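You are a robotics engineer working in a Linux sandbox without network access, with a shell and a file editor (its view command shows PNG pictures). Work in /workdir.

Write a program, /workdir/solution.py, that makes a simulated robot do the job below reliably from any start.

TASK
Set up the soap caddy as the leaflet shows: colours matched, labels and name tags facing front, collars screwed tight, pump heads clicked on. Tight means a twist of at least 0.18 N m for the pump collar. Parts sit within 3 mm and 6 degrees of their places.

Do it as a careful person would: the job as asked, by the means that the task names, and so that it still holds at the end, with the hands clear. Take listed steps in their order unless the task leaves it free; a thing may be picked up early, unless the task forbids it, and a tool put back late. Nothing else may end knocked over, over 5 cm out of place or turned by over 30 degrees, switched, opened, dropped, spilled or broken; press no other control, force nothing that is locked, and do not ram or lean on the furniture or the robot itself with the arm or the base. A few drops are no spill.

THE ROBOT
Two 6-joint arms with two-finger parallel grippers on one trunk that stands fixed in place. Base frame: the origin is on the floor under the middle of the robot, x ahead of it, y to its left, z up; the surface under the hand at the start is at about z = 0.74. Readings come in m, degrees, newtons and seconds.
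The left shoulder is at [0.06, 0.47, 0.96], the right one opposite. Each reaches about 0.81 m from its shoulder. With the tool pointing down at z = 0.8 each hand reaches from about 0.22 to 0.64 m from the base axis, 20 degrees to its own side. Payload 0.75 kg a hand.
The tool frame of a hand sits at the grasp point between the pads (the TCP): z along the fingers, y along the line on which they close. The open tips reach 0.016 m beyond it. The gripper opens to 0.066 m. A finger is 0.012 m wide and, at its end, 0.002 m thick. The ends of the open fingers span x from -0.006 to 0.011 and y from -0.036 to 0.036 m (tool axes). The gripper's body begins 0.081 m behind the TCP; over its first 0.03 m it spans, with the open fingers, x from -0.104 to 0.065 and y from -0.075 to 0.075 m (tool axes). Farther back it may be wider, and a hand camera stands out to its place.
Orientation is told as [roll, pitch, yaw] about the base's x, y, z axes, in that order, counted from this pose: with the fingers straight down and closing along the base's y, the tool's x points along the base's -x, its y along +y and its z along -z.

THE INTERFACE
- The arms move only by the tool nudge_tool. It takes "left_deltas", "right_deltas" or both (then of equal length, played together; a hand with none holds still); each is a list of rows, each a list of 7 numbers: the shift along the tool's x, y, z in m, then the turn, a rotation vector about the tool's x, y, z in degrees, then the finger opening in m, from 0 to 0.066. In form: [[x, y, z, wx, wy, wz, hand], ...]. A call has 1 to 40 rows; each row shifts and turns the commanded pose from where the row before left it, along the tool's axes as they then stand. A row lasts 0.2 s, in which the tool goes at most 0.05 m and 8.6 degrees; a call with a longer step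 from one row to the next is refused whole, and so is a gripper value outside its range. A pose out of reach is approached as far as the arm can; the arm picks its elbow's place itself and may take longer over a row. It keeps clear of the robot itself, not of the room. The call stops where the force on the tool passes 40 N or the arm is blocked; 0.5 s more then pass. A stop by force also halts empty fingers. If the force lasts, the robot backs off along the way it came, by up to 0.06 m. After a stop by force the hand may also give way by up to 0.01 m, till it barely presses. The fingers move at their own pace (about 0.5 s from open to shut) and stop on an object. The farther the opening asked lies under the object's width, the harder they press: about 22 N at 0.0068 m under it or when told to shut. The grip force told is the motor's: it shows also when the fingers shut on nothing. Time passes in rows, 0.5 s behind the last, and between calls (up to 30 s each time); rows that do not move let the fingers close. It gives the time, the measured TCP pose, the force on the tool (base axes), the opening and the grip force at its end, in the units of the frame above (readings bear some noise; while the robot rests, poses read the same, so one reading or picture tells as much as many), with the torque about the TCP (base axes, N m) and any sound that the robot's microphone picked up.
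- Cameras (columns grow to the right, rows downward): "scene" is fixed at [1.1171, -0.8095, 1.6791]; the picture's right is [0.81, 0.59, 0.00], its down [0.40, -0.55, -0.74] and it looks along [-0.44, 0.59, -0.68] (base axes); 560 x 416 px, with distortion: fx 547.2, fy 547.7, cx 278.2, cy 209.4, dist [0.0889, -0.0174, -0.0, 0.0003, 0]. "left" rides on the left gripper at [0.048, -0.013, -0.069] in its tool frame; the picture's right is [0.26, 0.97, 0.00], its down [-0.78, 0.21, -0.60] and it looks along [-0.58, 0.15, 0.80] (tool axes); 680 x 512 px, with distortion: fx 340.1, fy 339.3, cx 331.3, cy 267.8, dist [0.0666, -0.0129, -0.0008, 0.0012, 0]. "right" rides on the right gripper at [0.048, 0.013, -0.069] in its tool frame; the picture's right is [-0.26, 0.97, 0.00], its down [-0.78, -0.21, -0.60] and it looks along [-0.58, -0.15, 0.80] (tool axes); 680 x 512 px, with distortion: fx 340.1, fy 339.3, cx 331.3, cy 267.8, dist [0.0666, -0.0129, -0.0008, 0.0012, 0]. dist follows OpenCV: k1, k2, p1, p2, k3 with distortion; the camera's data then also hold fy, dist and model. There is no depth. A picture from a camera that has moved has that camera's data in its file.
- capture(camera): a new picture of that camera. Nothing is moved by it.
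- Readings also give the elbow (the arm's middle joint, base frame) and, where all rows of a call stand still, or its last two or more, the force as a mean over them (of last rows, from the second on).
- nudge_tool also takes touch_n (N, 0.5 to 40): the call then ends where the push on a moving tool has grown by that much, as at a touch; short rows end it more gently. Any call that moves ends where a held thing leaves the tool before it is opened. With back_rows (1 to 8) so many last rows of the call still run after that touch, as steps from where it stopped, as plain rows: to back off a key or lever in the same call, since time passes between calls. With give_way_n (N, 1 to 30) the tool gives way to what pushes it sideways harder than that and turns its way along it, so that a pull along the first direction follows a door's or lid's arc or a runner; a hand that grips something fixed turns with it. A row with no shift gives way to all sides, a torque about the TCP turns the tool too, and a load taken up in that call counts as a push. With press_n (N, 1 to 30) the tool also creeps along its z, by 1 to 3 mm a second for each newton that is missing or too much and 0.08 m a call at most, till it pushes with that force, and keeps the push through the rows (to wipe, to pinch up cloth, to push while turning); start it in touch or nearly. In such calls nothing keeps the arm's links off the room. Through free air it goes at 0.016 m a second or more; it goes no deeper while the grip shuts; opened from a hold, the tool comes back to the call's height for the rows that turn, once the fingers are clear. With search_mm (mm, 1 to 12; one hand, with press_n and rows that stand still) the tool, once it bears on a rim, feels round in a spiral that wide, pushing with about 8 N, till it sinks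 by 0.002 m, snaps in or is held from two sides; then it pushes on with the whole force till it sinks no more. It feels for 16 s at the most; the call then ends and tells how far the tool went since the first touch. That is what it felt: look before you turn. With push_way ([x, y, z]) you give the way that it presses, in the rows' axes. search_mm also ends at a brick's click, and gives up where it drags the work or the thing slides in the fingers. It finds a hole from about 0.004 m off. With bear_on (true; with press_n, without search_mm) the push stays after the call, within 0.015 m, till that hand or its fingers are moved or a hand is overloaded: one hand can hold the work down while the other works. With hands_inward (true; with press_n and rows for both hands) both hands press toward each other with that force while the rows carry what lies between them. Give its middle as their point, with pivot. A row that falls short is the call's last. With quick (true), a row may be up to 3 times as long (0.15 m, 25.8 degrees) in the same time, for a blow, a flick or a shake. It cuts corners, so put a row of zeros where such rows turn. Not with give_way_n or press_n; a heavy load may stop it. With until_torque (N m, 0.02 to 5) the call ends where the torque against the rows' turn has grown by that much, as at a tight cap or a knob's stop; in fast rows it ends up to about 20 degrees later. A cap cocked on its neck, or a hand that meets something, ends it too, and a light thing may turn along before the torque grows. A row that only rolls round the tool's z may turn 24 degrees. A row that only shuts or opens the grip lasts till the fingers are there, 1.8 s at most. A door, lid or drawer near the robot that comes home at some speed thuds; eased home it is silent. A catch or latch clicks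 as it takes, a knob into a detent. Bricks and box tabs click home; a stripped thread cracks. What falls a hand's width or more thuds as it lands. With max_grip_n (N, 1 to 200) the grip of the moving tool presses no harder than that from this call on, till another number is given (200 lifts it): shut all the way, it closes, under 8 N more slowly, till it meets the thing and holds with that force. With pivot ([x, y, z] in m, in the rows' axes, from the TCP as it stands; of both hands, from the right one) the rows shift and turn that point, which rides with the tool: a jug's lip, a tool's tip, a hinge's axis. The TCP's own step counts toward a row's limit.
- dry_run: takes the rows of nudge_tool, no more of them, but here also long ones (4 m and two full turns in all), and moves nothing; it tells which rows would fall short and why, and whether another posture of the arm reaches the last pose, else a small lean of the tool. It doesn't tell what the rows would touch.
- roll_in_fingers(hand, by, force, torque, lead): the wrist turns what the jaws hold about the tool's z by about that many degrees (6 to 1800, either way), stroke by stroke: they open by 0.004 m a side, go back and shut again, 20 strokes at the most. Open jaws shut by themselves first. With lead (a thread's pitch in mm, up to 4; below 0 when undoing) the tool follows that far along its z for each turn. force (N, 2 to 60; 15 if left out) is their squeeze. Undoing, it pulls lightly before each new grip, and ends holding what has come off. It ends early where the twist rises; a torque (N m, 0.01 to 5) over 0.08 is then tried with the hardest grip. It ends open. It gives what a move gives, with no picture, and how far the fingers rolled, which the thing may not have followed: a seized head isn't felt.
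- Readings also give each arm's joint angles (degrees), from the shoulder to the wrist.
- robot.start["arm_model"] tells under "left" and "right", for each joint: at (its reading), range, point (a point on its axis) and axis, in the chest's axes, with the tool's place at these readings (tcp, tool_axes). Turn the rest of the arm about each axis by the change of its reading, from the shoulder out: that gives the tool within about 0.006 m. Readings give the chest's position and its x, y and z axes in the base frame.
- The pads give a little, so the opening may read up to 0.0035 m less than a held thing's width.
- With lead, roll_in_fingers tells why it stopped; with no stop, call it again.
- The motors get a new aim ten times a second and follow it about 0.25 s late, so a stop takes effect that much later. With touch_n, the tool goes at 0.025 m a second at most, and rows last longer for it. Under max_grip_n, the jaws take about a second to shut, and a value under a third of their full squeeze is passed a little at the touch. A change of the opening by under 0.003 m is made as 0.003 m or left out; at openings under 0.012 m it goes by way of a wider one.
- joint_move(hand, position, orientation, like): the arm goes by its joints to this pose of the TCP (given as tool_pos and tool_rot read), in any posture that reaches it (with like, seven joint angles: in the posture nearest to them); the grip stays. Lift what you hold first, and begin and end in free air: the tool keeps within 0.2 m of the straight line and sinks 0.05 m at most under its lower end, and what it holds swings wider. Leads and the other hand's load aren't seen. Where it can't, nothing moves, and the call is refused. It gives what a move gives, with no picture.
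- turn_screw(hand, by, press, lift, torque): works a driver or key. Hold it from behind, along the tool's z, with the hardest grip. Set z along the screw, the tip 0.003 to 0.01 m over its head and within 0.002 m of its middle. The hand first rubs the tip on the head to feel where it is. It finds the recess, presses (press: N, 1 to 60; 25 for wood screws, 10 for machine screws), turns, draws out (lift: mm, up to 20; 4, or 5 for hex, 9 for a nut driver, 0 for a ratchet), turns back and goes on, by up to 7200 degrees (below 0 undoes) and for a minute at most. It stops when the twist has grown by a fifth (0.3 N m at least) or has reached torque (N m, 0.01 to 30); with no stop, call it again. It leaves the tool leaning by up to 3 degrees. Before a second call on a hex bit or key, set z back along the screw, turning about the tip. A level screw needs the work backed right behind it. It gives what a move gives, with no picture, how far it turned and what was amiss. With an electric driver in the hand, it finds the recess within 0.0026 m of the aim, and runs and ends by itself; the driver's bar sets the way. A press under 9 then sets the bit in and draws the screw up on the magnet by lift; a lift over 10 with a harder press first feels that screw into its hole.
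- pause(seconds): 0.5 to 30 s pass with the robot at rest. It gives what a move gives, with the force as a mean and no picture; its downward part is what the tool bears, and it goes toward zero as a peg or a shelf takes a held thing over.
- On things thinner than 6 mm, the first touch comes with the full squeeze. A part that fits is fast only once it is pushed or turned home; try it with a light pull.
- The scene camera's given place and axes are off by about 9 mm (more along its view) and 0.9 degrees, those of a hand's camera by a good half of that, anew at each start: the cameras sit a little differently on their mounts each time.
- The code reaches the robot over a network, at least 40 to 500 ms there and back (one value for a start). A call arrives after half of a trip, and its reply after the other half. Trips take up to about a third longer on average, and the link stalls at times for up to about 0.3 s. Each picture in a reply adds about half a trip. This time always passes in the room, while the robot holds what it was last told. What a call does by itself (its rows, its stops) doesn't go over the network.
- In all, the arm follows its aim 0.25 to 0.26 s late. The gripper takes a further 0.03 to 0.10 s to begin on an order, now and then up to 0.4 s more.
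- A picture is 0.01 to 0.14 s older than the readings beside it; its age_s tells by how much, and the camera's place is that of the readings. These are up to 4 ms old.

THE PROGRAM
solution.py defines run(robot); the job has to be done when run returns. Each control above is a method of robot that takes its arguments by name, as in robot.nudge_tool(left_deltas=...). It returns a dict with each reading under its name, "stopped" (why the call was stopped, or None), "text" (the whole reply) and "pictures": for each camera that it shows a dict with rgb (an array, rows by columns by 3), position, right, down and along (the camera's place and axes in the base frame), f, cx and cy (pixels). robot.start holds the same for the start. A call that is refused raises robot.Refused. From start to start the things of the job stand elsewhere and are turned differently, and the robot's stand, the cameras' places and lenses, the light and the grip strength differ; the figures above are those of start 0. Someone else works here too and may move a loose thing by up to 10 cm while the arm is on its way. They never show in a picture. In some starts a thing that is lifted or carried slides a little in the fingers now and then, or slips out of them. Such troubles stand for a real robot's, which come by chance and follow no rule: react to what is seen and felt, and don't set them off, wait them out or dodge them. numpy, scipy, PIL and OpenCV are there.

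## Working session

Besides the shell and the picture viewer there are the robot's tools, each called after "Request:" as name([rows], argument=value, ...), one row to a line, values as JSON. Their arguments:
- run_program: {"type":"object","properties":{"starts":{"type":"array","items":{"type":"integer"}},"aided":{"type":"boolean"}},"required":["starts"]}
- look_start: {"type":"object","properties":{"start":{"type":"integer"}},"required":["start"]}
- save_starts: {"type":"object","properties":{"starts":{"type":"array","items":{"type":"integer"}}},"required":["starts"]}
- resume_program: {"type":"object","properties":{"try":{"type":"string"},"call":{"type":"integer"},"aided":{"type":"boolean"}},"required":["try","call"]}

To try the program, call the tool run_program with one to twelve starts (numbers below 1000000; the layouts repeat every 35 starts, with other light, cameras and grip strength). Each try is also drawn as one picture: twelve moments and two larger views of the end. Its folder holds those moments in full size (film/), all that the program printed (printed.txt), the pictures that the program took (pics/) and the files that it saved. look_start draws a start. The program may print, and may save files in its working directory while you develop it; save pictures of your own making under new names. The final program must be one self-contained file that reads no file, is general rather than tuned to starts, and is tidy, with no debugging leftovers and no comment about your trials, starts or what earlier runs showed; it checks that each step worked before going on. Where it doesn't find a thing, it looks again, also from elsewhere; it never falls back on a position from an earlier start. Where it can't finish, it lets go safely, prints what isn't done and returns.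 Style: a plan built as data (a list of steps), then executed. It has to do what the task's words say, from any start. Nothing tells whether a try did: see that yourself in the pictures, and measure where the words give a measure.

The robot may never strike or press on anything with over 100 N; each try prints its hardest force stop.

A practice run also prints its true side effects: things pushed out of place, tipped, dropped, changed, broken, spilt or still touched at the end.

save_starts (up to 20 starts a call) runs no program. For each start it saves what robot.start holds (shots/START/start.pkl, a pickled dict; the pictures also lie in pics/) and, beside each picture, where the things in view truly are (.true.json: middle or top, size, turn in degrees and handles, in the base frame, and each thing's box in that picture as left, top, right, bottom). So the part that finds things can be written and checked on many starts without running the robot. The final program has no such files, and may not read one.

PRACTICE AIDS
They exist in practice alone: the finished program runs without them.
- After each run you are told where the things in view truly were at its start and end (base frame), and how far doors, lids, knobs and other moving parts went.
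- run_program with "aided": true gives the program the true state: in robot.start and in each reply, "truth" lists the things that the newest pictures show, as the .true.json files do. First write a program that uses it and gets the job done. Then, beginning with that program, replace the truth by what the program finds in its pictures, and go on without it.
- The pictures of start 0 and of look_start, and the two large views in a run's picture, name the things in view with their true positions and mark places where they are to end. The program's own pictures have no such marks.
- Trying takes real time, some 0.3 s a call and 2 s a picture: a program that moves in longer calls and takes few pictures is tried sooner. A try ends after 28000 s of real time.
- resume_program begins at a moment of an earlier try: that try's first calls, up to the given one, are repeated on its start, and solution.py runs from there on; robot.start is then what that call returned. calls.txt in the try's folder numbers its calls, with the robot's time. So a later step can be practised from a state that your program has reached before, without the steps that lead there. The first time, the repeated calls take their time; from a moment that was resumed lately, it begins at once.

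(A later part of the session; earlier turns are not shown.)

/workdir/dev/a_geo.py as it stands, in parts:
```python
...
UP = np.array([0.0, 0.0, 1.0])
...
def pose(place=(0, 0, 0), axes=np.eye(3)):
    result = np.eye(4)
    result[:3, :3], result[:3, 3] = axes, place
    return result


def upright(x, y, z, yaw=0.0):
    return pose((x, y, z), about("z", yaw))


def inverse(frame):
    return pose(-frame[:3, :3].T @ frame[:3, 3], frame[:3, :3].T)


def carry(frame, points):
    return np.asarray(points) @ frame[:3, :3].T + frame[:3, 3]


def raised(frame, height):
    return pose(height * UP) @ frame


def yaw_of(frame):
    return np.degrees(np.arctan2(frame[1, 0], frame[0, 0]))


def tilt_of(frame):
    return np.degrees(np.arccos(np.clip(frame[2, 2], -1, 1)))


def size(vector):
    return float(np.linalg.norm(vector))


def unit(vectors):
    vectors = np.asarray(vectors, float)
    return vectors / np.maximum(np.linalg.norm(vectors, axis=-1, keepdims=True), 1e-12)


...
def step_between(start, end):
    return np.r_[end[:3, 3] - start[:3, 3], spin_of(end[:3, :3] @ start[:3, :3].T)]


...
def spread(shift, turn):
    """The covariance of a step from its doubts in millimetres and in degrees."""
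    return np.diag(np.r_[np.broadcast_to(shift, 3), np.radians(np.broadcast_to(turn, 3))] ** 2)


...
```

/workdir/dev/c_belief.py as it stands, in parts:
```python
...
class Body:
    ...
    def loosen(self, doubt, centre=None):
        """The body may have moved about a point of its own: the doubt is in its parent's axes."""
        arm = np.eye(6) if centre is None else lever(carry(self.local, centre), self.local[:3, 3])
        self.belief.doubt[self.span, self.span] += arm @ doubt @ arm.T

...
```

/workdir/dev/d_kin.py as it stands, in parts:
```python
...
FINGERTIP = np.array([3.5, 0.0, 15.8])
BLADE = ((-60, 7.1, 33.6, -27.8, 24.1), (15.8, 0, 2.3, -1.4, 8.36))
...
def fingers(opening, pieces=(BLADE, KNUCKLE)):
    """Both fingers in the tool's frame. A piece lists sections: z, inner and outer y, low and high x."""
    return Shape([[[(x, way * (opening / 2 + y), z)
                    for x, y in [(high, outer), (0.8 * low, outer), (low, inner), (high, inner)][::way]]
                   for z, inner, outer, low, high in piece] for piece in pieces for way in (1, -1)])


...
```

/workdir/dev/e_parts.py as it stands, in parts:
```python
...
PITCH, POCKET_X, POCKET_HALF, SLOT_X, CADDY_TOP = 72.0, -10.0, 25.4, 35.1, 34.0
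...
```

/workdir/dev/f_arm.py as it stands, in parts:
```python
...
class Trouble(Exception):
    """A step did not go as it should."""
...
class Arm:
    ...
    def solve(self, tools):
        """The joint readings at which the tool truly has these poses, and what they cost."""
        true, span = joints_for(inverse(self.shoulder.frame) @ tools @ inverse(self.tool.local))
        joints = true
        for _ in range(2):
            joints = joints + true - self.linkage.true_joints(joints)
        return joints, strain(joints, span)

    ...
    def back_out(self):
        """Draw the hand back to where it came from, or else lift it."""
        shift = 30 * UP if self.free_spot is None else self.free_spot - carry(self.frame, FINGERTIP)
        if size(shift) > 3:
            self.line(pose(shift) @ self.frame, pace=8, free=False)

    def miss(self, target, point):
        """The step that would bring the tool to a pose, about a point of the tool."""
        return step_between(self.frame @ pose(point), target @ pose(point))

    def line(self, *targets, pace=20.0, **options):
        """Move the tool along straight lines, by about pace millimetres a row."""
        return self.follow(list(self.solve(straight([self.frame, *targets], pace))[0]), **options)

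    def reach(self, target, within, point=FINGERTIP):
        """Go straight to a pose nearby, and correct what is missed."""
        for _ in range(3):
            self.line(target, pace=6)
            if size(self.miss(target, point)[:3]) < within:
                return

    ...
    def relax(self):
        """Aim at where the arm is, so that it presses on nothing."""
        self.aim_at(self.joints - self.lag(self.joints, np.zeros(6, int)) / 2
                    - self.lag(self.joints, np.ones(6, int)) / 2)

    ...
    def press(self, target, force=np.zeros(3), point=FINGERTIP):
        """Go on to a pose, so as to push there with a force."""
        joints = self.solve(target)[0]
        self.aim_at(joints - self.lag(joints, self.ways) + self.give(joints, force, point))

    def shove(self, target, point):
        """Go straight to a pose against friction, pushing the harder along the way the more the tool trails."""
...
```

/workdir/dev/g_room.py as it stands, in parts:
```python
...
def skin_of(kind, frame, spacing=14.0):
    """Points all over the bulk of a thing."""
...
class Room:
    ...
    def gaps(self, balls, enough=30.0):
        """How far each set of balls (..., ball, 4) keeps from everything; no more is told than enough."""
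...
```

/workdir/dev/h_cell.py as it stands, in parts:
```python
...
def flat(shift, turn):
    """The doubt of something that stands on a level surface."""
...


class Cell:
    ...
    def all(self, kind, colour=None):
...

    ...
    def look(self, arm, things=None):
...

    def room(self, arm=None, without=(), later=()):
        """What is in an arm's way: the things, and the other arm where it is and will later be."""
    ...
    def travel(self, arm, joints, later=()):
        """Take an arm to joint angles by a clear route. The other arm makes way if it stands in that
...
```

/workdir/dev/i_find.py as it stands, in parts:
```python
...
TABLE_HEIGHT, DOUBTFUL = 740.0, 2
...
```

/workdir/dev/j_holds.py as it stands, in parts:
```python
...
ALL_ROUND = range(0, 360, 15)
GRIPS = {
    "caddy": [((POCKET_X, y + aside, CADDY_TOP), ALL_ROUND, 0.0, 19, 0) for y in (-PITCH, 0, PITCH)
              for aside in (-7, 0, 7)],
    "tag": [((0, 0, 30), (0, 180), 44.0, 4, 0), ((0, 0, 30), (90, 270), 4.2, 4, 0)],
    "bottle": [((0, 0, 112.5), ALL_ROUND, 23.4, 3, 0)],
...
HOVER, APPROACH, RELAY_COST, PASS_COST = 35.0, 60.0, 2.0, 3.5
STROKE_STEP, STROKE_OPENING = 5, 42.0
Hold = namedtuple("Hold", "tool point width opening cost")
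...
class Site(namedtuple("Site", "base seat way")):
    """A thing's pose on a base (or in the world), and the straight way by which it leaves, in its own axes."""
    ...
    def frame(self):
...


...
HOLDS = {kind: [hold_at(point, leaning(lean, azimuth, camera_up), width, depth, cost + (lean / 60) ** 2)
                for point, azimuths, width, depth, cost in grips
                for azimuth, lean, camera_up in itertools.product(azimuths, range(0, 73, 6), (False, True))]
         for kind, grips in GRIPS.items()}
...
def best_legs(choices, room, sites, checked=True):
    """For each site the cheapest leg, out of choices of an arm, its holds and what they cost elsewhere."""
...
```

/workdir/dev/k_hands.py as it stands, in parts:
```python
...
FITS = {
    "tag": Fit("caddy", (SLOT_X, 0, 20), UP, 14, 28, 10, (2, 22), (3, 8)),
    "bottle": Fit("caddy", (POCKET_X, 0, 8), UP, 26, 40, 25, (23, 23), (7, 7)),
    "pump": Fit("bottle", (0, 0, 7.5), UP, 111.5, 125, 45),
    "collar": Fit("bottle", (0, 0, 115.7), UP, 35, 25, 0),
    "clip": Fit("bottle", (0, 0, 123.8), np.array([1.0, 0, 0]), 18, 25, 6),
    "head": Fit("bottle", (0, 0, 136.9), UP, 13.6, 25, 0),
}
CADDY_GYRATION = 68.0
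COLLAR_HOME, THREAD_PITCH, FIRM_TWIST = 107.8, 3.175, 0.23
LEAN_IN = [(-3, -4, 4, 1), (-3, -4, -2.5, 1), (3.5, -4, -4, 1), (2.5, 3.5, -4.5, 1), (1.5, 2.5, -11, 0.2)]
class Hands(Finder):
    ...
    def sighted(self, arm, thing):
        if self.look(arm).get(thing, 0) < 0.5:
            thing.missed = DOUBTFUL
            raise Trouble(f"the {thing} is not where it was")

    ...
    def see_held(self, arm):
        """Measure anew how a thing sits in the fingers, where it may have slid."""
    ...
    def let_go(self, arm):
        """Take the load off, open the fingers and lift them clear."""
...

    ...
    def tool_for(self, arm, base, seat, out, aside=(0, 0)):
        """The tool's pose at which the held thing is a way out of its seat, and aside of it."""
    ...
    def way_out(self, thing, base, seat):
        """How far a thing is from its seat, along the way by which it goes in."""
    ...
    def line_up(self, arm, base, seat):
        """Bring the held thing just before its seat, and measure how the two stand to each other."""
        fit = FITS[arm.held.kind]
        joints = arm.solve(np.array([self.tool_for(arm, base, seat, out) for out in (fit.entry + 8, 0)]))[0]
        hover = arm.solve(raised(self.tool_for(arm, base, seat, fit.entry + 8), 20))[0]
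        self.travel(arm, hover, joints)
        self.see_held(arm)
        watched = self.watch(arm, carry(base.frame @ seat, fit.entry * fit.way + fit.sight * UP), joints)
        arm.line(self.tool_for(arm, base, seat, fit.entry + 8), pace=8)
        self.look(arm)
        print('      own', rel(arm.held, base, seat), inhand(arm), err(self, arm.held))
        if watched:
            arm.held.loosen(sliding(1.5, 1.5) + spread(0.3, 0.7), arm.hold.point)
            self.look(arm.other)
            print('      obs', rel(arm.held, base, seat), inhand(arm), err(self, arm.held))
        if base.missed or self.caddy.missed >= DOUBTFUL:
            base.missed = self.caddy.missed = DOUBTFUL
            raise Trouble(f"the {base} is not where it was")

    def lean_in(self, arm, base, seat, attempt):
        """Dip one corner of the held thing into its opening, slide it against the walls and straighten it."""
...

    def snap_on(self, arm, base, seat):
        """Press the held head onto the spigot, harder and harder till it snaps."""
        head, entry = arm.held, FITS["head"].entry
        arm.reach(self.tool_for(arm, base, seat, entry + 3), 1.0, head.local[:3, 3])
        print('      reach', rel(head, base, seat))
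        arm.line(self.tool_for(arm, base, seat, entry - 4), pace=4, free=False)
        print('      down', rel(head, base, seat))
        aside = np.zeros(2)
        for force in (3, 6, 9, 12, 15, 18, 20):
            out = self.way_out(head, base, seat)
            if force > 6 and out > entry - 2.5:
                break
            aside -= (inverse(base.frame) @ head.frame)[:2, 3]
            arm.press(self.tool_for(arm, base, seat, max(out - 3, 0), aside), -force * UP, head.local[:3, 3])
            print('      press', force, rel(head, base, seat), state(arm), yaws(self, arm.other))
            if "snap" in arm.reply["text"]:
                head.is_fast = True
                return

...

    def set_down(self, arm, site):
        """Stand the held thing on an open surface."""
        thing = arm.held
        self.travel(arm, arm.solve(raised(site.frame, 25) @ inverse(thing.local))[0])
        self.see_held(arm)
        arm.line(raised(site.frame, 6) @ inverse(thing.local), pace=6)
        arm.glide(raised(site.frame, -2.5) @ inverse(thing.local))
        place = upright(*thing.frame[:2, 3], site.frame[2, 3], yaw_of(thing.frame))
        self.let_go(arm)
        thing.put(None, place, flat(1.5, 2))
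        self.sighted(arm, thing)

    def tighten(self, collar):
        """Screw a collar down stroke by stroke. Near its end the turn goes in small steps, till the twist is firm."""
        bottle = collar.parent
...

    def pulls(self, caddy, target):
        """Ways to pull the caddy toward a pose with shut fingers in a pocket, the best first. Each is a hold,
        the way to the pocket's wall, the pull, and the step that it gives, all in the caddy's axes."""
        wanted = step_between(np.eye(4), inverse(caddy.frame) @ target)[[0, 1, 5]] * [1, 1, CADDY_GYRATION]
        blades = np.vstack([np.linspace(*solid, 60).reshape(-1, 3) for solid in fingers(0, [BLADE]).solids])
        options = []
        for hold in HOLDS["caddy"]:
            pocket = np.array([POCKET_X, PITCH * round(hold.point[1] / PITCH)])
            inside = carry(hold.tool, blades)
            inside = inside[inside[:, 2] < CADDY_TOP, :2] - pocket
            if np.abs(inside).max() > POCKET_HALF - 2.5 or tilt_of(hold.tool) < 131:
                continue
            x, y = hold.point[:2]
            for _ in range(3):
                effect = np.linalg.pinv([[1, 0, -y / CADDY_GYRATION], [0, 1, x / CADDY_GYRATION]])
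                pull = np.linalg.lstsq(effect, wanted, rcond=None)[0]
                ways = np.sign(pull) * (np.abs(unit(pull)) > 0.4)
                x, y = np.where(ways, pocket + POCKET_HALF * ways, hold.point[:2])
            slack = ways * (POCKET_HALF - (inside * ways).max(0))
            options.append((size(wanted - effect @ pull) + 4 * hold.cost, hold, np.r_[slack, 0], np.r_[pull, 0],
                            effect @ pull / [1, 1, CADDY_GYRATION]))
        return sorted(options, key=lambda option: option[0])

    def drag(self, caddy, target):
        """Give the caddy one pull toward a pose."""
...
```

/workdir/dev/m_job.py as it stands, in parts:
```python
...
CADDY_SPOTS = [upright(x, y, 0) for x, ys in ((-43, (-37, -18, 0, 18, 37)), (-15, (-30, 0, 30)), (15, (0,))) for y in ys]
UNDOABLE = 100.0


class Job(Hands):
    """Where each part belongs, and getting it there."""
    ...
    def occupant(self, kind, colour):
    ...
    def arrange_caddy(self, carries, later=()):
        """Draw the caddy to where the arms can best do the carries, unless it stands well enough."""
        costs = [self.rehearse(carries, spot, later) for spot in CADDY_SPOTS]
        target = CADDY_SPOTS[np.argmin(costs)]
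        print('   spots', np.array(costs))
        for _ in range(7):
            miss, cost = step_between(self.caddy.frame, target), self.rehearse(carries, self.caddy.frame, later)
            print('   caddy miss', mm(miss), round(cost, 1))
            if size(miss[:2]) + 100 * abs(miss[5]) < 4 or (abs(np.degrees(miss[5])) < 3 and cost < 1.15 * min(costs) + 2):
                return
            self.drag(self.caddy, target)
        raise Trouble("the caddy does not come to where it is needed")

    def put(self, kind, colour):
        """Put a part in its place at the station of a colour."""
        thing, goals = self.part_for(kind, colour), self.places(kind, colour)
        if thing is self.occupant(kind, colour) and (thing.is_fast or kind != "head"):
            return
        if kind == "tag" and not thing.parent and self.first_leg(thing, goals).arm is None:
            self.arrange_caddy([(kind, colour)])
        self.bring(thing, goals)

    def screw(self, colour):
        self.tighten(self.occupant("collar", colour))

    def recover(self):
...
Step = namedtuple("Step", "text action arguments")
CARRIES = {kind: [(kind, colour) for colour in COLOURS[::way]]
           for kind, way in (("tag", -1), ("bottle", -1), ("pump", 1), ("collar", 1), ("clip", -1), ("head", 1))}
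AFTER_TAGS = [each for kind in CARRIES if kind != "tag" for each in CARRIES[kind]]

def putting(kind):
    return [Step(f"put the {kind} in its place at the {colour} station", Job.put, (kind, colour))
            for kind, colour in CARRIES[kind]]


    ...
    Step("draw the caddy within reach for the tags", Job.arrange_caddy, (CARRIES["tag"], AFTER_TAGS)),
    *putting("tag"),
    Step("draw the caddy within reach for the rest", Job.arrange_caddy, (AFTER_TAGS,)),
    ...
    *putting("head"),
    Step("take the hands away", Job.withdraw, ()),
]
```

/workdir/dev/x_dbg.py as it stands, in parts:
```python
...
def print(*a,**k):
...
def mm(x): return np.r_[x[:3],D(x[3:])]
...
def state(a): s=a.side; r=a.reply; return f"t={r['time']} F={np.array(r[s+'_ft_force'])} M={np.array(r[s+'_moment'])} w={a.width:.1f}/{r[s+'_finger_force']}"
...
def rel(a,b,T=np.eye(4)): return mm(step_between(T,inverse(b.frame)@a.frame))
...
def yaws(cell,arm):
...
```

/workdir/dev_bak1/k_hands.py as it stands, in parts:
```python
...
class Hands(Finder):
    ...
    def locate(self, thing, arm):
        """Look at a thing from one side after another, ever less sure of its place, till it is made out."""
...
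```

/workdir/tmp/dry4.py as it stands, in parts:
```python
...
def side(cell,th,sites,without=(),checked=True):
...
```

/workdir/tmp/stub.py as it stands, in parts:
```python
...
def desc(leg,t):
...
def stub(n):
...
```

```bash
cd /workdir && python3 - <<'E'
def sub(f,a,b,n=1):
    s=open(f).read(); assert a in s,(f,a); open(f,'w').write(s.replace(a,b,n))
f='dev/k_hands.py'
sub(f,'np.array([1.0, 0, 0]), 18, 25, 6)','np.array([1.0, 0, 0]), 18, 40, 6)')
s=open(f).read()
a=s.index('    def pulls(self, caddy, target):')
s=s[:a]+'''    def drag(self, target):
        """Give the caddy one pull toward a pose, with shut fingers in a pocket."""
        caddy = self.caddy
        leg, slack, pull, end = plan_pull(self.arms.values(), self.room(without=[caddy]), caddy, target)
        arm, tool = leg.arm, leg.hold.tool
        arm.opening = 0.0
        self.travel(arm, arm.solve(raised(caddy.frame @ tool, HOVER))[0])
        self.sighted(arm, caddy)
        arm.line(caddy.frame @ tool, pace=10)
        arm.free_spot, caddy.missed = None, DOUBTFUL
        arm.line(caddy.frame @ pose(slack) @ tool, pace=6, free=False)
        arm.shove(caddy.frame @ pose(slack + pull) @ tool, FINGERTIP)
        arm.relax()
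        back = pose(-0.6 * caddy.frame[:3, :3] @ slack) @ arm.frame
        arm.line(back, raised(back, HOVER), pace=10)
        caddy.put(None, end, flat(4 + 0.1 * size(pull), 2 + 0.06 * size(pull)))
        print('   drag', desc(leg, caddy), leg.hold.point, slack, pull, 'predicted', mm(step_between(target, caddy.frame)))
        self.locate(caddy)
'''
s=s.replace('CADDY_GYRATION = 68.0\n','')
a=s.index('    def snap_on(self'); b=s.index('    def set_down(self')
s=s[:a]+'''    def press_on(self, arm, base, seat):
        """Press the held head onto the spigot, harder and harder till it snaps or the fingers would slide."""
        head, entry = arm.held, FITS["head"].entry
        arm.reach(self.tool_for(arm, base, seat, entry + 3), 1.0, head.local[:3, 3])
        print('      reach', rel(head, base, seat))
        arm.line(self.tool_for(arm, base, seat, entry - 4), pace=4, free=False)
        print('      down', rel(head, base, seat))
        aside = np.zeros(2)
        for force in (3, 6, 9, 12):
            out = self.way_out(head, base, seat)
            if head.is_fast or (force > 6 and out > entry - 2.5):
                break
            aside -= (inverse(base.frame) @ head.frame)[:2, 3]
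            arm.press(self.tool_for(arm, base, seat, max(out - 3, 0), aside), -force * UP, head.local[:3, 3])
            print('      press', force, rel(head, base, seat), state(arm), yaws(self, arm.other))
            head.is_fast = "snap" in arm.reply["text"]

    def insert(self, arm, base, seat):
        """Put the held thing into its seat, and see that it is there."""
        thing, fit = arm.held, FITS[arm.held.kind]
        way = base.frame[:3, :3] @ fit.way
        for attempt in range(4):
            self.line_up(arm, base, seat)
            if fit.corner:
                self.lean_in(arm, base, seat, attempt)
            if not fit.corner or self.way_out(thing, base, seat) < fit.entry - 5:
                {"clip": self.slide_on, "head": self.press_on}.get(thing.kind, self.push_home)(arm, base, seat)
                if thing.is_fast:
                    return
                self.see_held(arm)
                print('      home', rel(thing, base, seat), state(arm))
                if self.way_out(thing, base, seat) < (fit.entry - 4 if thing.kind == "head" else 3):
                    return
            arm.line(pose((fit.entry + 10 - self.way_out(thing, base, seat)) * way) @ arm.frame, pace=6, free=False)
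        raise Trouble(f"the {thing} does not go into its place")

    def touch(self, thing, holds, way):
        """Bring shut fingers, in the best of some holds, to a way off a thing. Returns the arm and the hold."""
        arm, hold, *_ = best_legs([(arm, holds, 0) for arm in self.arms.values()], self.room(without=[thing]),
                                  [Site(None, thing.frame, way)])[0]
        if arm is None:
            raise Trouble(f"the {thing} is out of reach")
        arm.opening = 0.0
        self.travel(arm, arm.solve(raised(thing.frame @ pose(way) @ hold.tool, 25))[0], [arm.solve(thing.frame @ hold.tool)[0]])
        self.sighted(arm, thing)
        arm.reach(thing.frame @ pose(way) @ hold.tool, 1.0)
        return arm, hold

    def click(self, head):
        """Push on the top of a head with the fingers' tips, harder and harder till it snaps."""
        arm, hold = self.touch(head, HOLDS["head top"], 4 * UP)
        start = head.frame @ hold.tool
        arm.line(start, pace=4, free=False)
        for force in (4, 8, 12, 16, 20, 24, 27):
            sunk = max(arm.miss(start, FINGERTIP)[2], 0)
            arm.press(raised(start, -sunk - 1), -force * UP)
            print('      click', force, mm(arm.miss(start, FINGERTIP)), state(arm))
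            head.is_fast = "snap" in arm.reply["text"]
            if head.is_fast:
                break
        arm.relax()
        arm.back_out()
        head.loosen(spread((0.1, 0.1, 3), (0, 0, 3)))
        self.sighted(arm, head)
        print('   clicked', head.is_fast, rel(head, head.parent))
        if not head.is_fast and head.local[2, 3] > FITS["head"].seat[2] + 1:
            raise Trouble("the head does not click on")

'''+s[b:]
s=s.replace('''        self.look(arm)
        print('      own',''','''        sights = [self.look(arm)]
        print('      own',''').replace('''            self.look(arm.other)
            print('      obs',''','''            sights.append(self.look(arm.other))
            print('      obs',''').replace('''        if base.missed or self.caddy.missed >= DOUBTFUL:
''','''        if max((sight[base] for sight in sights if base in sight), default=1) < 0.25:
''')
open(f,'w').write(s)
f='dev/j_holds.py'
sub(f,'''    "caddy": [((POCKET_X, y + aside, CADDY_TOP), ALL_ROUND, 0.0, 19, 0) for y in (-PITCH, 0, PITCH)
              for aside in (-7, 0, 7)],
''','''    "pocket": [((0, y, CADDY_TOP), ALL_ROUND, 0.0, 19, 0) for y in (-7, 0, 7)],
    "head top": [((0, 0, 21), ALL_ROUND, 0.0, -1, 0)],
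''')
sub(f,'STROKE_STEP, STROKE_OPENING = 5, 42.0','STROKE_STEP, STROKE_OPENING, CADDY_GYRATION = 5, 42.0, 68.0')
open(f,'a').write('''

def pocket_holds():
    """The holds in which shut fingers fit into a pocket, each with how far they may go from there toward
    its walls at -x and -y, and toward those at +x and +y."""
    blades = np.vstack([np.linspace(*solid, 60).reshape(-1, 3) for solid in fingers(0, [BLADE]).solids])
    holds = []
    for hold in HOLDS["pocket"]:
        inside = carry(hold.tool, blades)
        inside = inside[inside[:, 2] < CADDY_TOP, :2]
        if np.abs(inside).max() < POCKET_HALF - 2.5 and tilt_of(hold.tool) > 131:
            holds.append((hold, -POCKET_HALF - inside.min(0), POCKET_HALF - inside.max(0)))
    return holds


def pulls_toward(caddy, target):
    """Pulls at the caddy's pockets: how far off the target each leaves it, the pocket and the pull in the
    caddy's axes, the walls that the fingers bear on, and the caddy's pose after it."""
    wanted = step_between(np.eye(4), inverse(caddy.frame) @ target)[[0, 1, 5]] * [1, 1, CADDY_GYRATION]
    for pocket in np.array([(POCKET_X, y) for y in (-PITCH, 0, PITCH)]):
        walls = np.zeros(2)
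        for _ in range(3):
            x, y = pocket + POCKET_HALF * walls
            effect = np.linalg.pinv([[1, 0, -y / CADDY_GYRATION], [0, 1, x / CADDY_GYRATION]])
            pull = np.linalg.lstsq(effect, wanted, rcond=None)[0]
            walls = np.sign(pull) * (np.abs(unit(pull)) > 0.4)
        for share in (1, 0.75, 0.55, 0.4, 0.25):
            step = share * effect @ pull
            end = caddy.frame @ upright(*step[:2], 0, np.degrees(step[2] / CADDY_GYRATION))
            if abs(step[2]) < 0.35 * CADDY_GYRATION:
                yield size(wanted - step), pocket, share * pull, walls, upright(*end[:2, 3], 0, yaw_of(end))


def plan_pull(arms, room, caddy, target):
    """The best pull of the caddy toward a pose: its leg, the fingers' way to the pocket's wall, the pull
    from there, and the caddy's pose after it."""
    rim = skin_of("caddy", np.eye(4), 4.0)
    rim, holds, best = rim[np.abs(rim[:, 2] - 8) < 2], pocket_holds(), (np.inf,)

    def clearance(frame):
        return room.gaps(np.c_[carry(frame, rim), np.zeros(len(rim))][None])[0]

    for left_over, pocket, pull, walls, end in sorted(pulls_toward(caddy, target), key=lambda option: option[0]):
        if left_over < best[0] and clearance(end) > min(2, clearance(caddy.frame)):
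            site = Site(caddy, upright(*pocket, 0), np.r_[pull + 12 * walls, 0])
            leg = best_legs([(arm, [hold for hold, _, _ in holds], 0) for arm in arms], room, [site])[0]
            if left_over + 2 * leg.cost < best[0]:
                slack = next(np.where(walls > 0, high, low) * abs(walls) for hold, low, high in holds if hold is leg.hold)
                best = (left_over + 2 * leg.cost, leg, np.r_[slack, 0], np.r_[pull, 0], end)
    if not np.isfinite(best[0]):
        raise Trouble("the caddy is out of reach")
    return best[1:]
''')
sub('dev/k_hands.py','arm, tool = leg.arm, leg.hold.tool','arm, tool = leg.arm, leg.site.seat @ leg.hold.tool')
f='dev/m_job.py'
sub(f,'self.drag(self.caddy, target)','self.drag(target)')
sub(f,'''        self.let_go(arm)
        self.caddy.loosen(flat(0.3, 0.2))
        thing.put(site.base, site.seat.copy(), flat(0.3, 0.5) if thing.kind != "pump" else spread((1, 1, 0.2), (0.7, 0.7, 0)))
        if thing.kind in ("clip", "head"):
            thing.loosen(flat(1.5 if thing.kind == "clip" else 0, 4))
''','''        height = self.way_out(thing, site.base, site.seat) if thing.kind == "head" and not thing.is_fast else 0
        self.let_go(arm)
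        self.caddy.loosen(flat(0.3, 0.2))
        thing.put(site.base, raised(site.seat, height), SEATED_DOUBTS.get(thing.kind, flat(0.3, 0.5)))
''')
sub(f,'UNDOABLE = 100.0\n','''UNDOABLE = 100.0
SEATED_DOUBTS = {"pump": spread((1, 1, 0.2), (0.7, 0.7, 0)), "clip": flat(1.5, 4), "head": spread((0.3, 0.3, 1), (0.5, 0.5, 4))}
''')
sub(f,'''        if thing is self.occupant(kind, colour) and (thing.is_fast or kind != "head"):''','''        if thing is self.occupant(kind, colour):''')
sub(f,'''    def screw(self, colour):
        self.tighten(self.occupant("collar", colour))
''','''    def fasten(self, kind, colour):
        """Screw a collar tight or click a head on, unless that is done."""
        self.put(kind, colour)
        thing = self.occupant(kind, colour)
        if not thing.is_fast:
            self.tighten(thing) if kind == "collar" else self.click(thing)
''')
sub(f,'''def putting(kind):
    return [Step(f"put the {kind} in its place at the {colour} station", Job.put, (kind, colour))
            for kind, colour in CARRIES[kind]]
''','''def steps_for(kind, *actions):
    """For each station in turn, a step for each of the texts and actions."""
    return [Step(text.format(colour), action, (kind, colour)) for _, colour in CARRIES[kind] for text, action in actions]
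''')
s=open(f).read(); a=s.index('    *putting("tag")'); b=s.index('    Step("take the hands away"')
s=s[:a]+'''    *steps_for("tag", ("put the {} name tag into its slot", Job.put)),
    Step("draw the caddy within reach for the rest", Job.arrange_caddy, (AFTER_TAGS,)),
    *steps_for("bottle", ("stand the {} bottle in its pocket", Job.put)),
    *steps_for("pump", ("put a pump into the {} bottle", Job.put)),
    *steps_for("collar", ("put a collar on the {} bottle", Job.put), ("screw the {} bottle's collar tight", Job.fasten)),
    *steps_for("clip", ("slide the {} lock clip on", Job.put)),
    *steps_for("head", ("put a head on the {} bottle", Job.put), ("click the {} bottle's head on", Job.fasten)),
'''+s[b:]
open(f,'w').write(s)
E
cat > tmp/dry8.py <<'E'
from stub import *
rng=np.random.default_rng(1)
for spec in sys.argv[1:]:
    n,x,y=map(int,spec.split(',')); cell=stub(n); T=upright(x,y,0)
    if n in(8,31,22,30): cell.all('bottle','orange')[0].local=upright(-170,-280,0)
    for start in((42,19),(42,-19),(18,0)):
        cell.caddy.local=upright(*start,0); out=[]; t0=time.time()
        for k in range(12):
            m=step_between(cell.caddy.frame,T)
            if size(m[:2])+100*abs(m[5])<6: break
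            try: leg,slack,pull,end=plan_pull(cell.arms.values(),cell.room(without=[cell.caddy]),cell.caddy,T)
            except Trouble: out.append('NONE'); break
            cell.caddy.local=end@upright(*rng.normal(size=2)*(1+.05*size(pull)),0,rng.normal()*(.5+.04*size(pull)))
            out.append(f"{leg.arm.side[0]}{leg.site.seat[1,3]:.0f}({cell.caddy.local[0,3]:.0f},{cell.caddy.local[1,3]:.0f},{yaw_of(cell.caddy.local):.0f})")
        print(spec,start,' '.join(out),round(time.time()-t0,1))
E
cd tmp && python3 dry8.py 8,-43,0 31,-43,-18 30,-43,-37 17,-43,37 0,-43,18
```

```text
8,-43,0 (42, 19) l0(-21,11,6) r-72(-36,3,-1) l0(-43,-0,-1) 0.2
8,-43,0 (42, -19) l72(16,1,17) l0(-16,7,18) r-72(-31,1,1) l0(-44,0,1) 0.3
8,-43,0 (18, 0) l0(-29,4,2) l0(-44,-1,3) 0.2
31,-43,-18 (42, 19) l0(-24,-2,10) r-72(-35,-22,-2) l72(-38,-16,2) r-72(-43,-21,-1) 0.3
31,-43,-18 (42, -19) l72(19,-12,16) l0(-6,-14,13) r-72(-24,-19,-5) l72(-35,-13,6) r-72(-44,-17,-1) 0.5
31,-43,-18 (18, 0) l0(-13,-11,5) l0(-29,-15,5) r-72(-39,-19,-4) l72(-45,-18,-1) 0.3
30,-43,-37 (42, 19) l0(-41,-33,-9) l72(-46,-37,-4) l-72(-43,-36,-0) 0.3
30,-43,-37 (42, -19) l0(-18,-31,0) l0(-43,-37,3) l72(-41,-39,1) 0.3
30,-43,-37 (18, 0) l0(-38,-35,-4) l72(-43,-37,0) 0.2
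17,-43,37 (42, 19) r0(-18,30,-5) r0(-37,35,-8) l72(-43,36,-5) r-72(-40,36,-1) 0.4
17,-43,37 (42, -19) r0(-43,42,7) l72(-39,35,3) r-72(-40,37,-1) 0.2
17,-43,37 (18, 0) r0(-41,37,5) r-72(-45,38,1) 0.2
0,-43,18 (42, 19) l0(-20,14,2) r0(-40,15,-3) l72(-43,21,-2) 0.2
0,-43,18 (42, -19) r0(-27,6,-12) l72(-44,17,1) 0.1
0,-43,18 (18, 0) r0(-29,12,-5) l72(-42,18,1) 0.1
```

```bash
cd /workdir && ls -l --time-style=full-iso runs/047_start8/{o001.jpg,o100.jpg,o200.jpg,log.txt,film.png} runs/047_start7/{o001.jpg,o100.jpg,o200.jpg,log.txt,film.png}; for r in 8 7; do ls runs/047_start$r/pics/*.png | wc -l; done; du -sh runs; df -h . | tail -1; grep -a "^STEP" runs/047_start7/log.txt | awk '{print $2,$(NF-4),$(NF-2),$NF}' | tr '\n' ';'
```

```text
-rw-r--r-- 1 agent agent 1426749 1970-01-01 00:00:00.000000000 +0000 runs/047_start7/film.png
-rw-r--r-- 1 agent agent   91478 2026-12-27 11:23:43.586701876 +0000 runs/047_start7/log.txt
-rw-r--r-- 1 agent agent   81242 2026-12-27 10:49:59.565021677 +0000 runs/047_start7/o001.jpg
-rw-r--r-- 1 agent agent   49532 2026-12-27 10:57:07.653792001 +0000 runs/047_start7/o100.jpg
-rw-r--r-- 1 agent agent   61159 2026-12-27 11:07:32.222606543 +0000 runs/047_start7/o200.jpg
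-rw-r--r-- 1 agent agent 1233667 1970-01-01 00:00:00.000000000 +0000 runs/047_start8/film.png
-rw-r--r-- 1 agent agent   82598 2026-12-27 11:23:22.262269987 +0000 runs/047_start8/log.txt
-rw-r--r-- 1 agent agent   60762 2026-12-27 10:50:00.477633062 +0000 runs/047_start8/o001.jpg
-rw-r--r-- 1 agent agent   71860 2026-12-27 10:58:48.140199051 +0000 runs/047_start8/o100.jpg
-rw-r--r-- 1 agent agent   75806 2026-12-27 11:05:34.763172954 +0000 runs/047_start8/o200.jpg
373
335
1.5G	runs
/dev/vda        252G  3.1G   79G   4% /
0 0 0.0 1;1 26 117.7 112;2 26 117.7 112;3 26 117.7 112;4 26 117.7 112;5 42 159.0 122;6 67 205.3 126;7 94 254.1 128;8 121 298.3 130;9 121 298.3 138;10 147 361.5 142;11 174 405.6 145;12 200 454.9 148;13 224 499.4 152;14 249 542.1 155;15 273 592.0 158;16 313 674.1 164;17 379 835.3 169;18 403 878.0 172;19 459 1029.4 176;20 485 1076.2 179;21 548 1228.9 183;22 574 1274.9 187;23 599 1312.7 192;24 623 1352.1 196;25 653 1404.3 199;26 682 1445.2 202;
```

Request:
run_program(starts=[65,68,52,36,35,47], aided=true)

```text
start 65: the program ran to its end; ended at 286 s after 112 calls; force stops 0; side effects: sc tag2 is still touched; picture: runs/048_start65/film.png
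truly, at the start (base frame, m): square pump bottle middle [0.471, -0.143, 0.803], turned 97.0 degrees; name tag middle [0.568, -0.06, 0.762], turned 89.0 degrees; dip tube pump middle [0.46, 0.365, 0.819], turned 89.0 degrees; lock clip middle [0.647, -0.232, 0.75], turned 89.0 degrees; square pump bottle middle [0.473, -0.059, 0.803], turned 83.0 degrees; name tag middle [0.565, -0.23, 0.762], turned 89.0 degrees; dip tube pump middle [0.461, 0.437, 0.819], turned 89.0 degrees; lock clip middle [0.648, -0.147, 0.75], turned 89.0 degrees; square pump bottle middle [0.47, -0.228, 0.803], turned 93.0 degrees; name tag middle [0.566, -0.145, 0.762], turned 89.0 degrees; dip tube pump middle [0.462, 0.509, 0.819], turned 89.0 degrees; lock clip middle [0.65, -0.062, 0.75], turned 89.0 degrees; pump collar middle [0.556, 0.35, 0.752], turned 89.0 degrees; press-on pump head middle [0.649, 0.352, 0.754], turned 104.0 degrees; pump collar middle [0.558, 0.435, 0.752], turned 89.0 degrees; press-on pump head middle [0.651, 0.431, 0.754], turned 79.0 degrees
truly, at the end (base frame, m): square pump bottle middle [0.471, -0.143, 0.803], turned 97.0 degrees; name tag middle [0.568, -0.06, 0.762], turned 89.0 degrees; dip tube pump middle [0.46, 0.365, 0.819], turned 89.0 degrees; lock clip middle [0.647, -0.232, 0.75], turned 89.0 degrees; square pump bottle middle [0.344, -0.127, 0.799], turned 89.0 degrees; name tag middle [0.565, -0.23, 0.762], turned 89.0 degrees; dip tube pump middle [0.461, 0.437, 0.819], turned 89.0 degrees; lock clip middle [0.648, -0.147, 0.75], turned 89.0 degrees; square pump bottle middle [0.47, -0.228, 0.803], turned 93.0 degrees; name tag middle [0.502, 0.0, 0.956], turned 93.0 degrees; dip tube pump middle [0.462, 0.509, 0.819], turned 89.0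 degrees; lock clip middle [0.65, -0.062, 0.75], turned 89.0 degrees; pump collar middle [0.556, 0.35, 0.752], turned 89.0 degrees; press-on pump head middle [0.649, 0.352, 0.754], turned 104.0 degrees; pump collar middle [0.558, 0.435, 0.752], turned 89.0 degrees; press-on pump head middle [0.651, 0.431, 0.754], turned 79.0 degrees
FAILED put the purple name tag into its slot the purple tag is not where it was

start 68: the program ran to its end; ended at 1578 s after 758 calls; force stops 0; side effects: none; picture: runs/048_start68/film.png
truly, at the start (base frame, m): square pump bottle middle [0.53, -0.255, 0.803], turned 98.0 degrees; name tag middle [0.625, -0.17, 0.762], turned 90.0 degrees; dip tube pump middle [0.508, 0.253, 0.819], turned 90.0 degrees; lock clip middle [0.707, -0.34, 0.75], turned 90.0 degrees; square pump bottle middle [0.53, -0.17, 0.803], turned 84.0 degrees; name tag middle [0.625, -0.34, 0.762], turned 90.0 degrees; dip tube pump middle [0.508, 0.325, 0.819], turned 90.0 degrees; lock clip middle [0.707, -0.255, 0.75], turned 90.0 degrees; square pump bottle middle [0.53, -0.34, 0.803], turned 94.0 degrees; name tag middle [0.625, -0.255, 0.762], turned 90.0 degrees; dip tube pump middle [0.508, 0.397, 0.819], turned 90.0 degrees; lock clip middle [0.707, -0.17, 0.75], turned 90.0 degrees; pump collar middle [0.605, 0.24, 0.752], turned 90.0 degrees; press-on pump head middle [0.698, 0.243, 0.754], turned 105.0 degrees; pump collar middle [0.605, 0.325, 0.752], turned 90.0 degrees; press-on pump head middle [0.698, 0.323, 0.754], turned 80.0 degrees
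truly, at the end (base frame, m): square pump bottle middle [0.517, -0.024, 0.807], turned 88.0 degrees; name tag middle [0.562, -0.025, 0.778], turned 89.0 degrees; dip tube pump middle [0.516, -0.024, 0.827], turned 152.0 degrees; lock clip middle [0.707, -0.34, 0.75], turned 90.0 degrees; square pump bottle middle [0.518, 0.048, 0.807], turned 88.0 degrees; name tag middle [0.563, 0.047, 0.778], turned 89.0 degrees; dip tube pump middle [0.518, 0.047, 0.827], turned 144.0 degrees; lock clip middle [0.707, -0.255, 0.75], turned 90.0 degrees; square pump bottle middle [0.52, 0.12, 0.807], turned 88.0 degrees; name tag middle [0.565, 0.118, 0.778], turned 89.0 degrees; dip tube pump middle [0.52, 0.119, 0.827], turned -2.0 degrees; lock clip middle [0.707, -0.17, 0.75], turned 90.0 degrees; pump collar middle [0.517, -0.024, 0.864], turned -63.0 degrees; press-on pump head middle [0.697, 0.244, 0.754], turned 105.0 degrees; pump collar middle [0.518, 0.048, 0.864], turned -46.0 degrees; press-on pump head middle [0.697, 0.323, 0.754], turned 80.0 degrees
FAILED slide the purple lock clip on the purple clip cannot be brought to its place

start 52: the program ran to its end; ended at 1462 s after 781 calls; force stops 0; side effects: none; picture: runs/048_start52/film.png
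truly, at the start (base frame, m): square pump bottle middle [0.48, -0.368, 0.803], turned 99.0 degrees; name tag middle [0.574, -0.281, 0.762], turned 91.0 degrees; dip tube pump middle [0.451, 0.14, 0.819], turned 91.0 degrees; lock clip middle [0.658, -0.45, 0.75], turned 91.0 degrees; square pump bottle middle [0.479, -0.283, 0.803], turned 85.0 degrees; name tag middle [0.576, -0.451, 0.762], turned 91.0 degrees; dip tube pump middle [0.45, 0.212, 0.819], turned 91.0 degrees; lock clip middle [0.657, -0.365, 0.75], turned 91.0 degrees; square pump bottle middle [0.481, -0.453, 0.803], turned 95.0 degrees; name tag middle [0.575, -0.366, 0.762], turned 91.0 degrees; dip tube pump middle [0.449, 0.284, 0.819], turned 91.0 degrees; lock clip middle [0.656, -0.28, 0.75], turned 91.0 degrees; pump collar middle [0.548, 0.128, 0.752], turned 91.0 degrees; press-on pump head middle [0.641, 0.133, 0.754], turned 106.0 degrees; pump collar middle [0.556, 0.229, 0.752], turned 17.0 degrees; press-on pump head middle [0.64, 0.212, 0.754], turned 81.0 degrees
truly, at the end (base frame, m): square pump bottle middle [0.466, -0.116, 0.807], turned 89.0 degrees; name tag middle [0.511, -0.116, 0.778], turned 89.0 degrees; lock clip middle [0.475, -0.116, 0.878], turned 94.0 degrees; square pump bottle middle [0.467, -0.044, 0.807], turned 89.0 degrees; name tag middle [0.512, -0.045, 0.778], turned 89.0 degrees; lock clip middle [0.474, -0.044, 0.878], turned 88.0 degrees; square pump bottle middle [0.468, 0.028, 0.807], turned 89.0 degrees; name tag middle [0.513, 0.027, 0.778], turned 89.0 degrees; dip tube pump middle [0.468, 0.028, 0.827], turned 150.0 degrees; lock clip middle [0.559, 0.016, 0.746], turned 64.0 degrees; pump collar middle [0.466, -0.116, 0.864], turned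 -70.0 degrees; press-on pump head middle [0.48, -0.117, 0.896], turned 88.0 degrees; pump collar middle [0.467, -0.044, 0.864], turned -116.0 degrees; press-on pump head middle [0.481, -0.045, 0.896], turned 87.0 degrees; pump collar middle [0.468, 0.028, 0.864], turned 105.0 degrees; press-on pump head middle [0.481, 0.028, 0.896], turned 89.0 degrees

start 36: the program ran to its end; ended at 1720 s after 797 calls; force stops 0; side effects: none; picture: runs/048_start36/film.png
truly, at the start (base frame, m): square pump bottle middle [0.428, -0.161, 0.803], turned 98.0 degrees; name tag middle [0.523, -0.076, 0.762], turned 90.0 degrees; dip tube pump middle [0.402, 0.346, 0.819], turned 90.0 degrees; lock clip middle [0.606, -0.245, 0.75], turned 90.0 degrees; square pump bottle middle [0.428, -0.076, 0.803], turned 84.0 degrees; name tag middle [0.524, -0.246, 0.762], turned 90.0 degrees; dip tube pump middle [0.402, 0.418, 0.819], turned 90.0 degrees; lock clip middle [0.605, -0.16, 0.75], turned 90.0 degrees; square pump bottle middle [0.429, -0.246, 0.803], turned 94.0 degrees; name tag middle [0.523, -0.161, 0.762], turned 90.0 degrees; dip tube pump middle [0.401, 0.49, 0.819], turned 90.0 degrees; lock clip middle [0.605, -0.075, 0.75], turned 90.0 degrees; pump collar middle [0.499, 0.334, 0.752], turned 90.0 degrees; press-on pump head middle [0.592, 0.339, 0.754], turned 105.0 degrees; pump collar middle [0.499, 0.419, 0.752], turned 90.0 degrees; press-on pump head middle [0.574, 0.42, 0.754], turned -119.0 degrees
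truly, at the end (base frame, m): square pump bottle middle [0.415, 0.022, 0.807], turned 93.0 degrees; name tag middle [0.46, 0.024, 0.778], turned 93.0 degrees; lock clip middle [0.422, 0.023, 0.878], turned 96.0 degrees; square pump bottle middle [0.412, 0.094, 0.807], turned 92.0 degrees; name tag middle [0.456, 0.096, 0.778], turned 92.0 degrees; lock clip middle [0.418, 0.094, 0.878], turned 92.0 degrees; square pump bottle middle [0.409, 0.165, 0.807], turned 93.0 degrees; name tag middle [0.454, 0.167, 0.778], turned 93.0 degrees; lock clip middle [0.416, 0.165, 0.878], turned 90.0 degrees; pump collar middle [0.415, 0.022, 0.864], turned 80.0 degrees; press-on pump head middle [0.428, 0.022, 0.896], turned 92.0 degrees; pump collar middle [0.412, 0.094, 0.864], turned 81.0 degrees; press-on pump head middle [0.425, 0.095, 0.896], turned 92.0 degrees; pump collar middle [0.409, 0.165, 0.864], turned -161.0 degrees; press-on pump head middle [0.422, 0.166, 0.896], turned 91.0 degrees; yellow pyjama top middle [0.526, -0.404, 0.774], its own corners (two of the hem, then the upper outer ends) [[0.599, -0.406, 0.742], [0.541, -0.407, 0.741], [0.486, -0.315, 0.744], [0.59, -0.467, 0.741]], the middle of its top edge [0.428, -0.384, 0.742], 19% lying open

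start 35: the program ran to its end; ended at 1662 s after 796 calls; force stops 0; side effects: none; picture: runs/048_start35/film.png
truly, at the start (base frame, m): square pump bottle middle [0.48, -0.305, 0.803], turned 98.0 degrees; name tag middle [0.575, -0.22, 0.762], turned 90.0 degrees; dip tube pump middle [0.458, 0.203, 0.819], turned 90.0 degrees; lock clip middle [0.657, -0.39, 0.75], turned 90.0 degrees; square pump bottle middle [0.48, -0.22, 0.803], turned 84.0 degrees; name tag middle [0.575, -0.39, 0.762], turned 90.0 degrees; dip tube pump middle [0.458, 0.275, 0.819], turned 90.0 degrees; lock clip middle [0.657, -0.305, 0.75], turned 90.0 degrees; square pump bottle middle [0.48, -0.39, 0.803], turned 94.0 degrees; name tag middle [0.575, -0.305, 0.762], turned 90.0 degrees; dip tube pump middle [0.458, 0.347, 0.819], turned 90.0 degrees; lock clip middle [0.657, -0.22, 0.75], turned 90.0 degrees; pump collar middle [0.555, 0.19, 0.752], turned 90.0 degrees; press-on pump head middle [0.648, 0.194, 0.754], turned 105.0 degrees; pump collar middle [0.555, 0.275, 0.752], turned 90.0 degrees; press-on pump head middle [0.631, 0.281, 0.754], turned 82.0 degrees
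truly, at the end (base frame, m): square pump bottle middle [0.464, -0.087, 0.807], turned 88.0 degrees; name tag middle [0.51, -0.089, 0.778], turned 87.0 degrees; lock clip middle [0.471, -0.087, 0.878], turned 88.0 degrees; square pump bottle middle [0.468, -0.015, 0.807], turned 88.0 degrees; name tag middle [0.512, -0.018, 0.778], turned 87.0 degrees; dip tube pump middle [0.467, -0.015, 0.827], turned -1.0 degrees; lock clip middle [0.478, -0.013, 0.878], turned 99.0 degrees; square pump bottle middle [0.471, 0.056, 0.807], turned 87.0 degrees; name tag middle [0.516, 0.054, 0.778], turned 87.0 degrees; dip tube pump middle [0.471, 0.057, 0.827], turned -29.0 degrees; lock clip middle [0.478, 0.056, 0.878], turned 86.0 degrees; pump collar middle [0.464, -0.087, 0.864], turned -48.0 degrees; press-on pump head middle [0.478, -0.087, 0.896], turned 87.0 degrees; pump collar middle [0.468, -0.015, 0.864], turned -41.0 degrees; press-on pump head middle [0.481, -0.016, 0.896], turned 86.0 degrees; pump collar middle [0.471, 0.056, 0.864], turned 113.0 degrees

start 47: the program ran to its end; ended at 1548 s after 804 calls; force stops 0; side effects: none; picture: runs/048_start47/film.png
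truly, at the start (base frame, m): square pump bottle middle [0.466, -0.345, 0.803], turned 96.0 degrees; name tag middle [0.564, -0.263, 0.762], turned 88.0 degrees; dip tube pump middle [0.459, 0.163, 0.819], turned 88.0 degrees; lock clip middle [0.641, -0.435, 0.75], turned 88.0 degrees; square pump bottle middle [0.469, -0.26, 0.803], turned 82.0 degrees; name tag middle [0.559, -0.433, 0.762], turned 88.0 degrees; dip tube pump middle [0.461, 0.235, 0.819], turned 88.0 degrees; lock clip middle [0.643, -0.35, 0.75], turned 88.0 degrees; square pump bottle middle [0.464, -0.43, 0.803], turned 92.0 degrees; name tag middle [0.561, -0.348, 0.762], turned 88.0 degrees; dip tube pump middle [0.463, 0.307, 0.819], turned 88.0 degrees; lock clip middle [0.646, -0.266, 0.75], turned 88.0 degrees; pump collar middle [0.555, 0.147, 0.752], turned 88.0 degrees; press-on pump head middle [0.649, 0.148, 0.754], turned 103.0 degrees; pump collar middle [0.558, 0.232, 0.752], turned 88.0 degrees; press-on pump head middle [0.651, 0.227, 0.754], turned 78.0 degrees
truly, at the end (base frame, m): square pump bottle middle [0.464, -0.092, 0.807], turned 89.0 degrees; name tag middle [0.509, -0.092, 0.778], turned 89.0 degrees; lock clip middle [0.471, -0.092, 0.878], turned 88.0 degrees; square pump bottle middle [0.465, -0.02, 0.807], turned 89.0 degrees; name tag middle [0.51, -0.021, 0.778], turned 89.0 degrees; dip tube pump middle [0.465, -0.02, 0.827], turned 122.0 degrees; lock clip middle [0.472, -0.02, 0.878], turned 91.0 degrees; square pump bottle middle [0.467, 0.052, 0.807], turned 89.0 degrees; name tag middle [0.512, 0.051, 0.778], turned 89.0 degrees; dip tube pump middle [0.467, 0.052, 0.827], turned -56.0 degrees; lock clip middle [0.475, 0.051, 0.878], turned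 88.0 degrees; pump collar middle [0.464, -0.092, 0.864], turned -69.0 degrees; press-on pump head middle [0.477, -0.093, 0.896], turned 87.0 degrees; pump collar middle [0.465, -0.02, 0.864], turned -10.0 degrees; press-on pump head middle [0.479, -0.02, 0.896], turned 89.0 degrees; pump collar middle [0.467, 0.052, 0.864], turned 45.0 degrees
```

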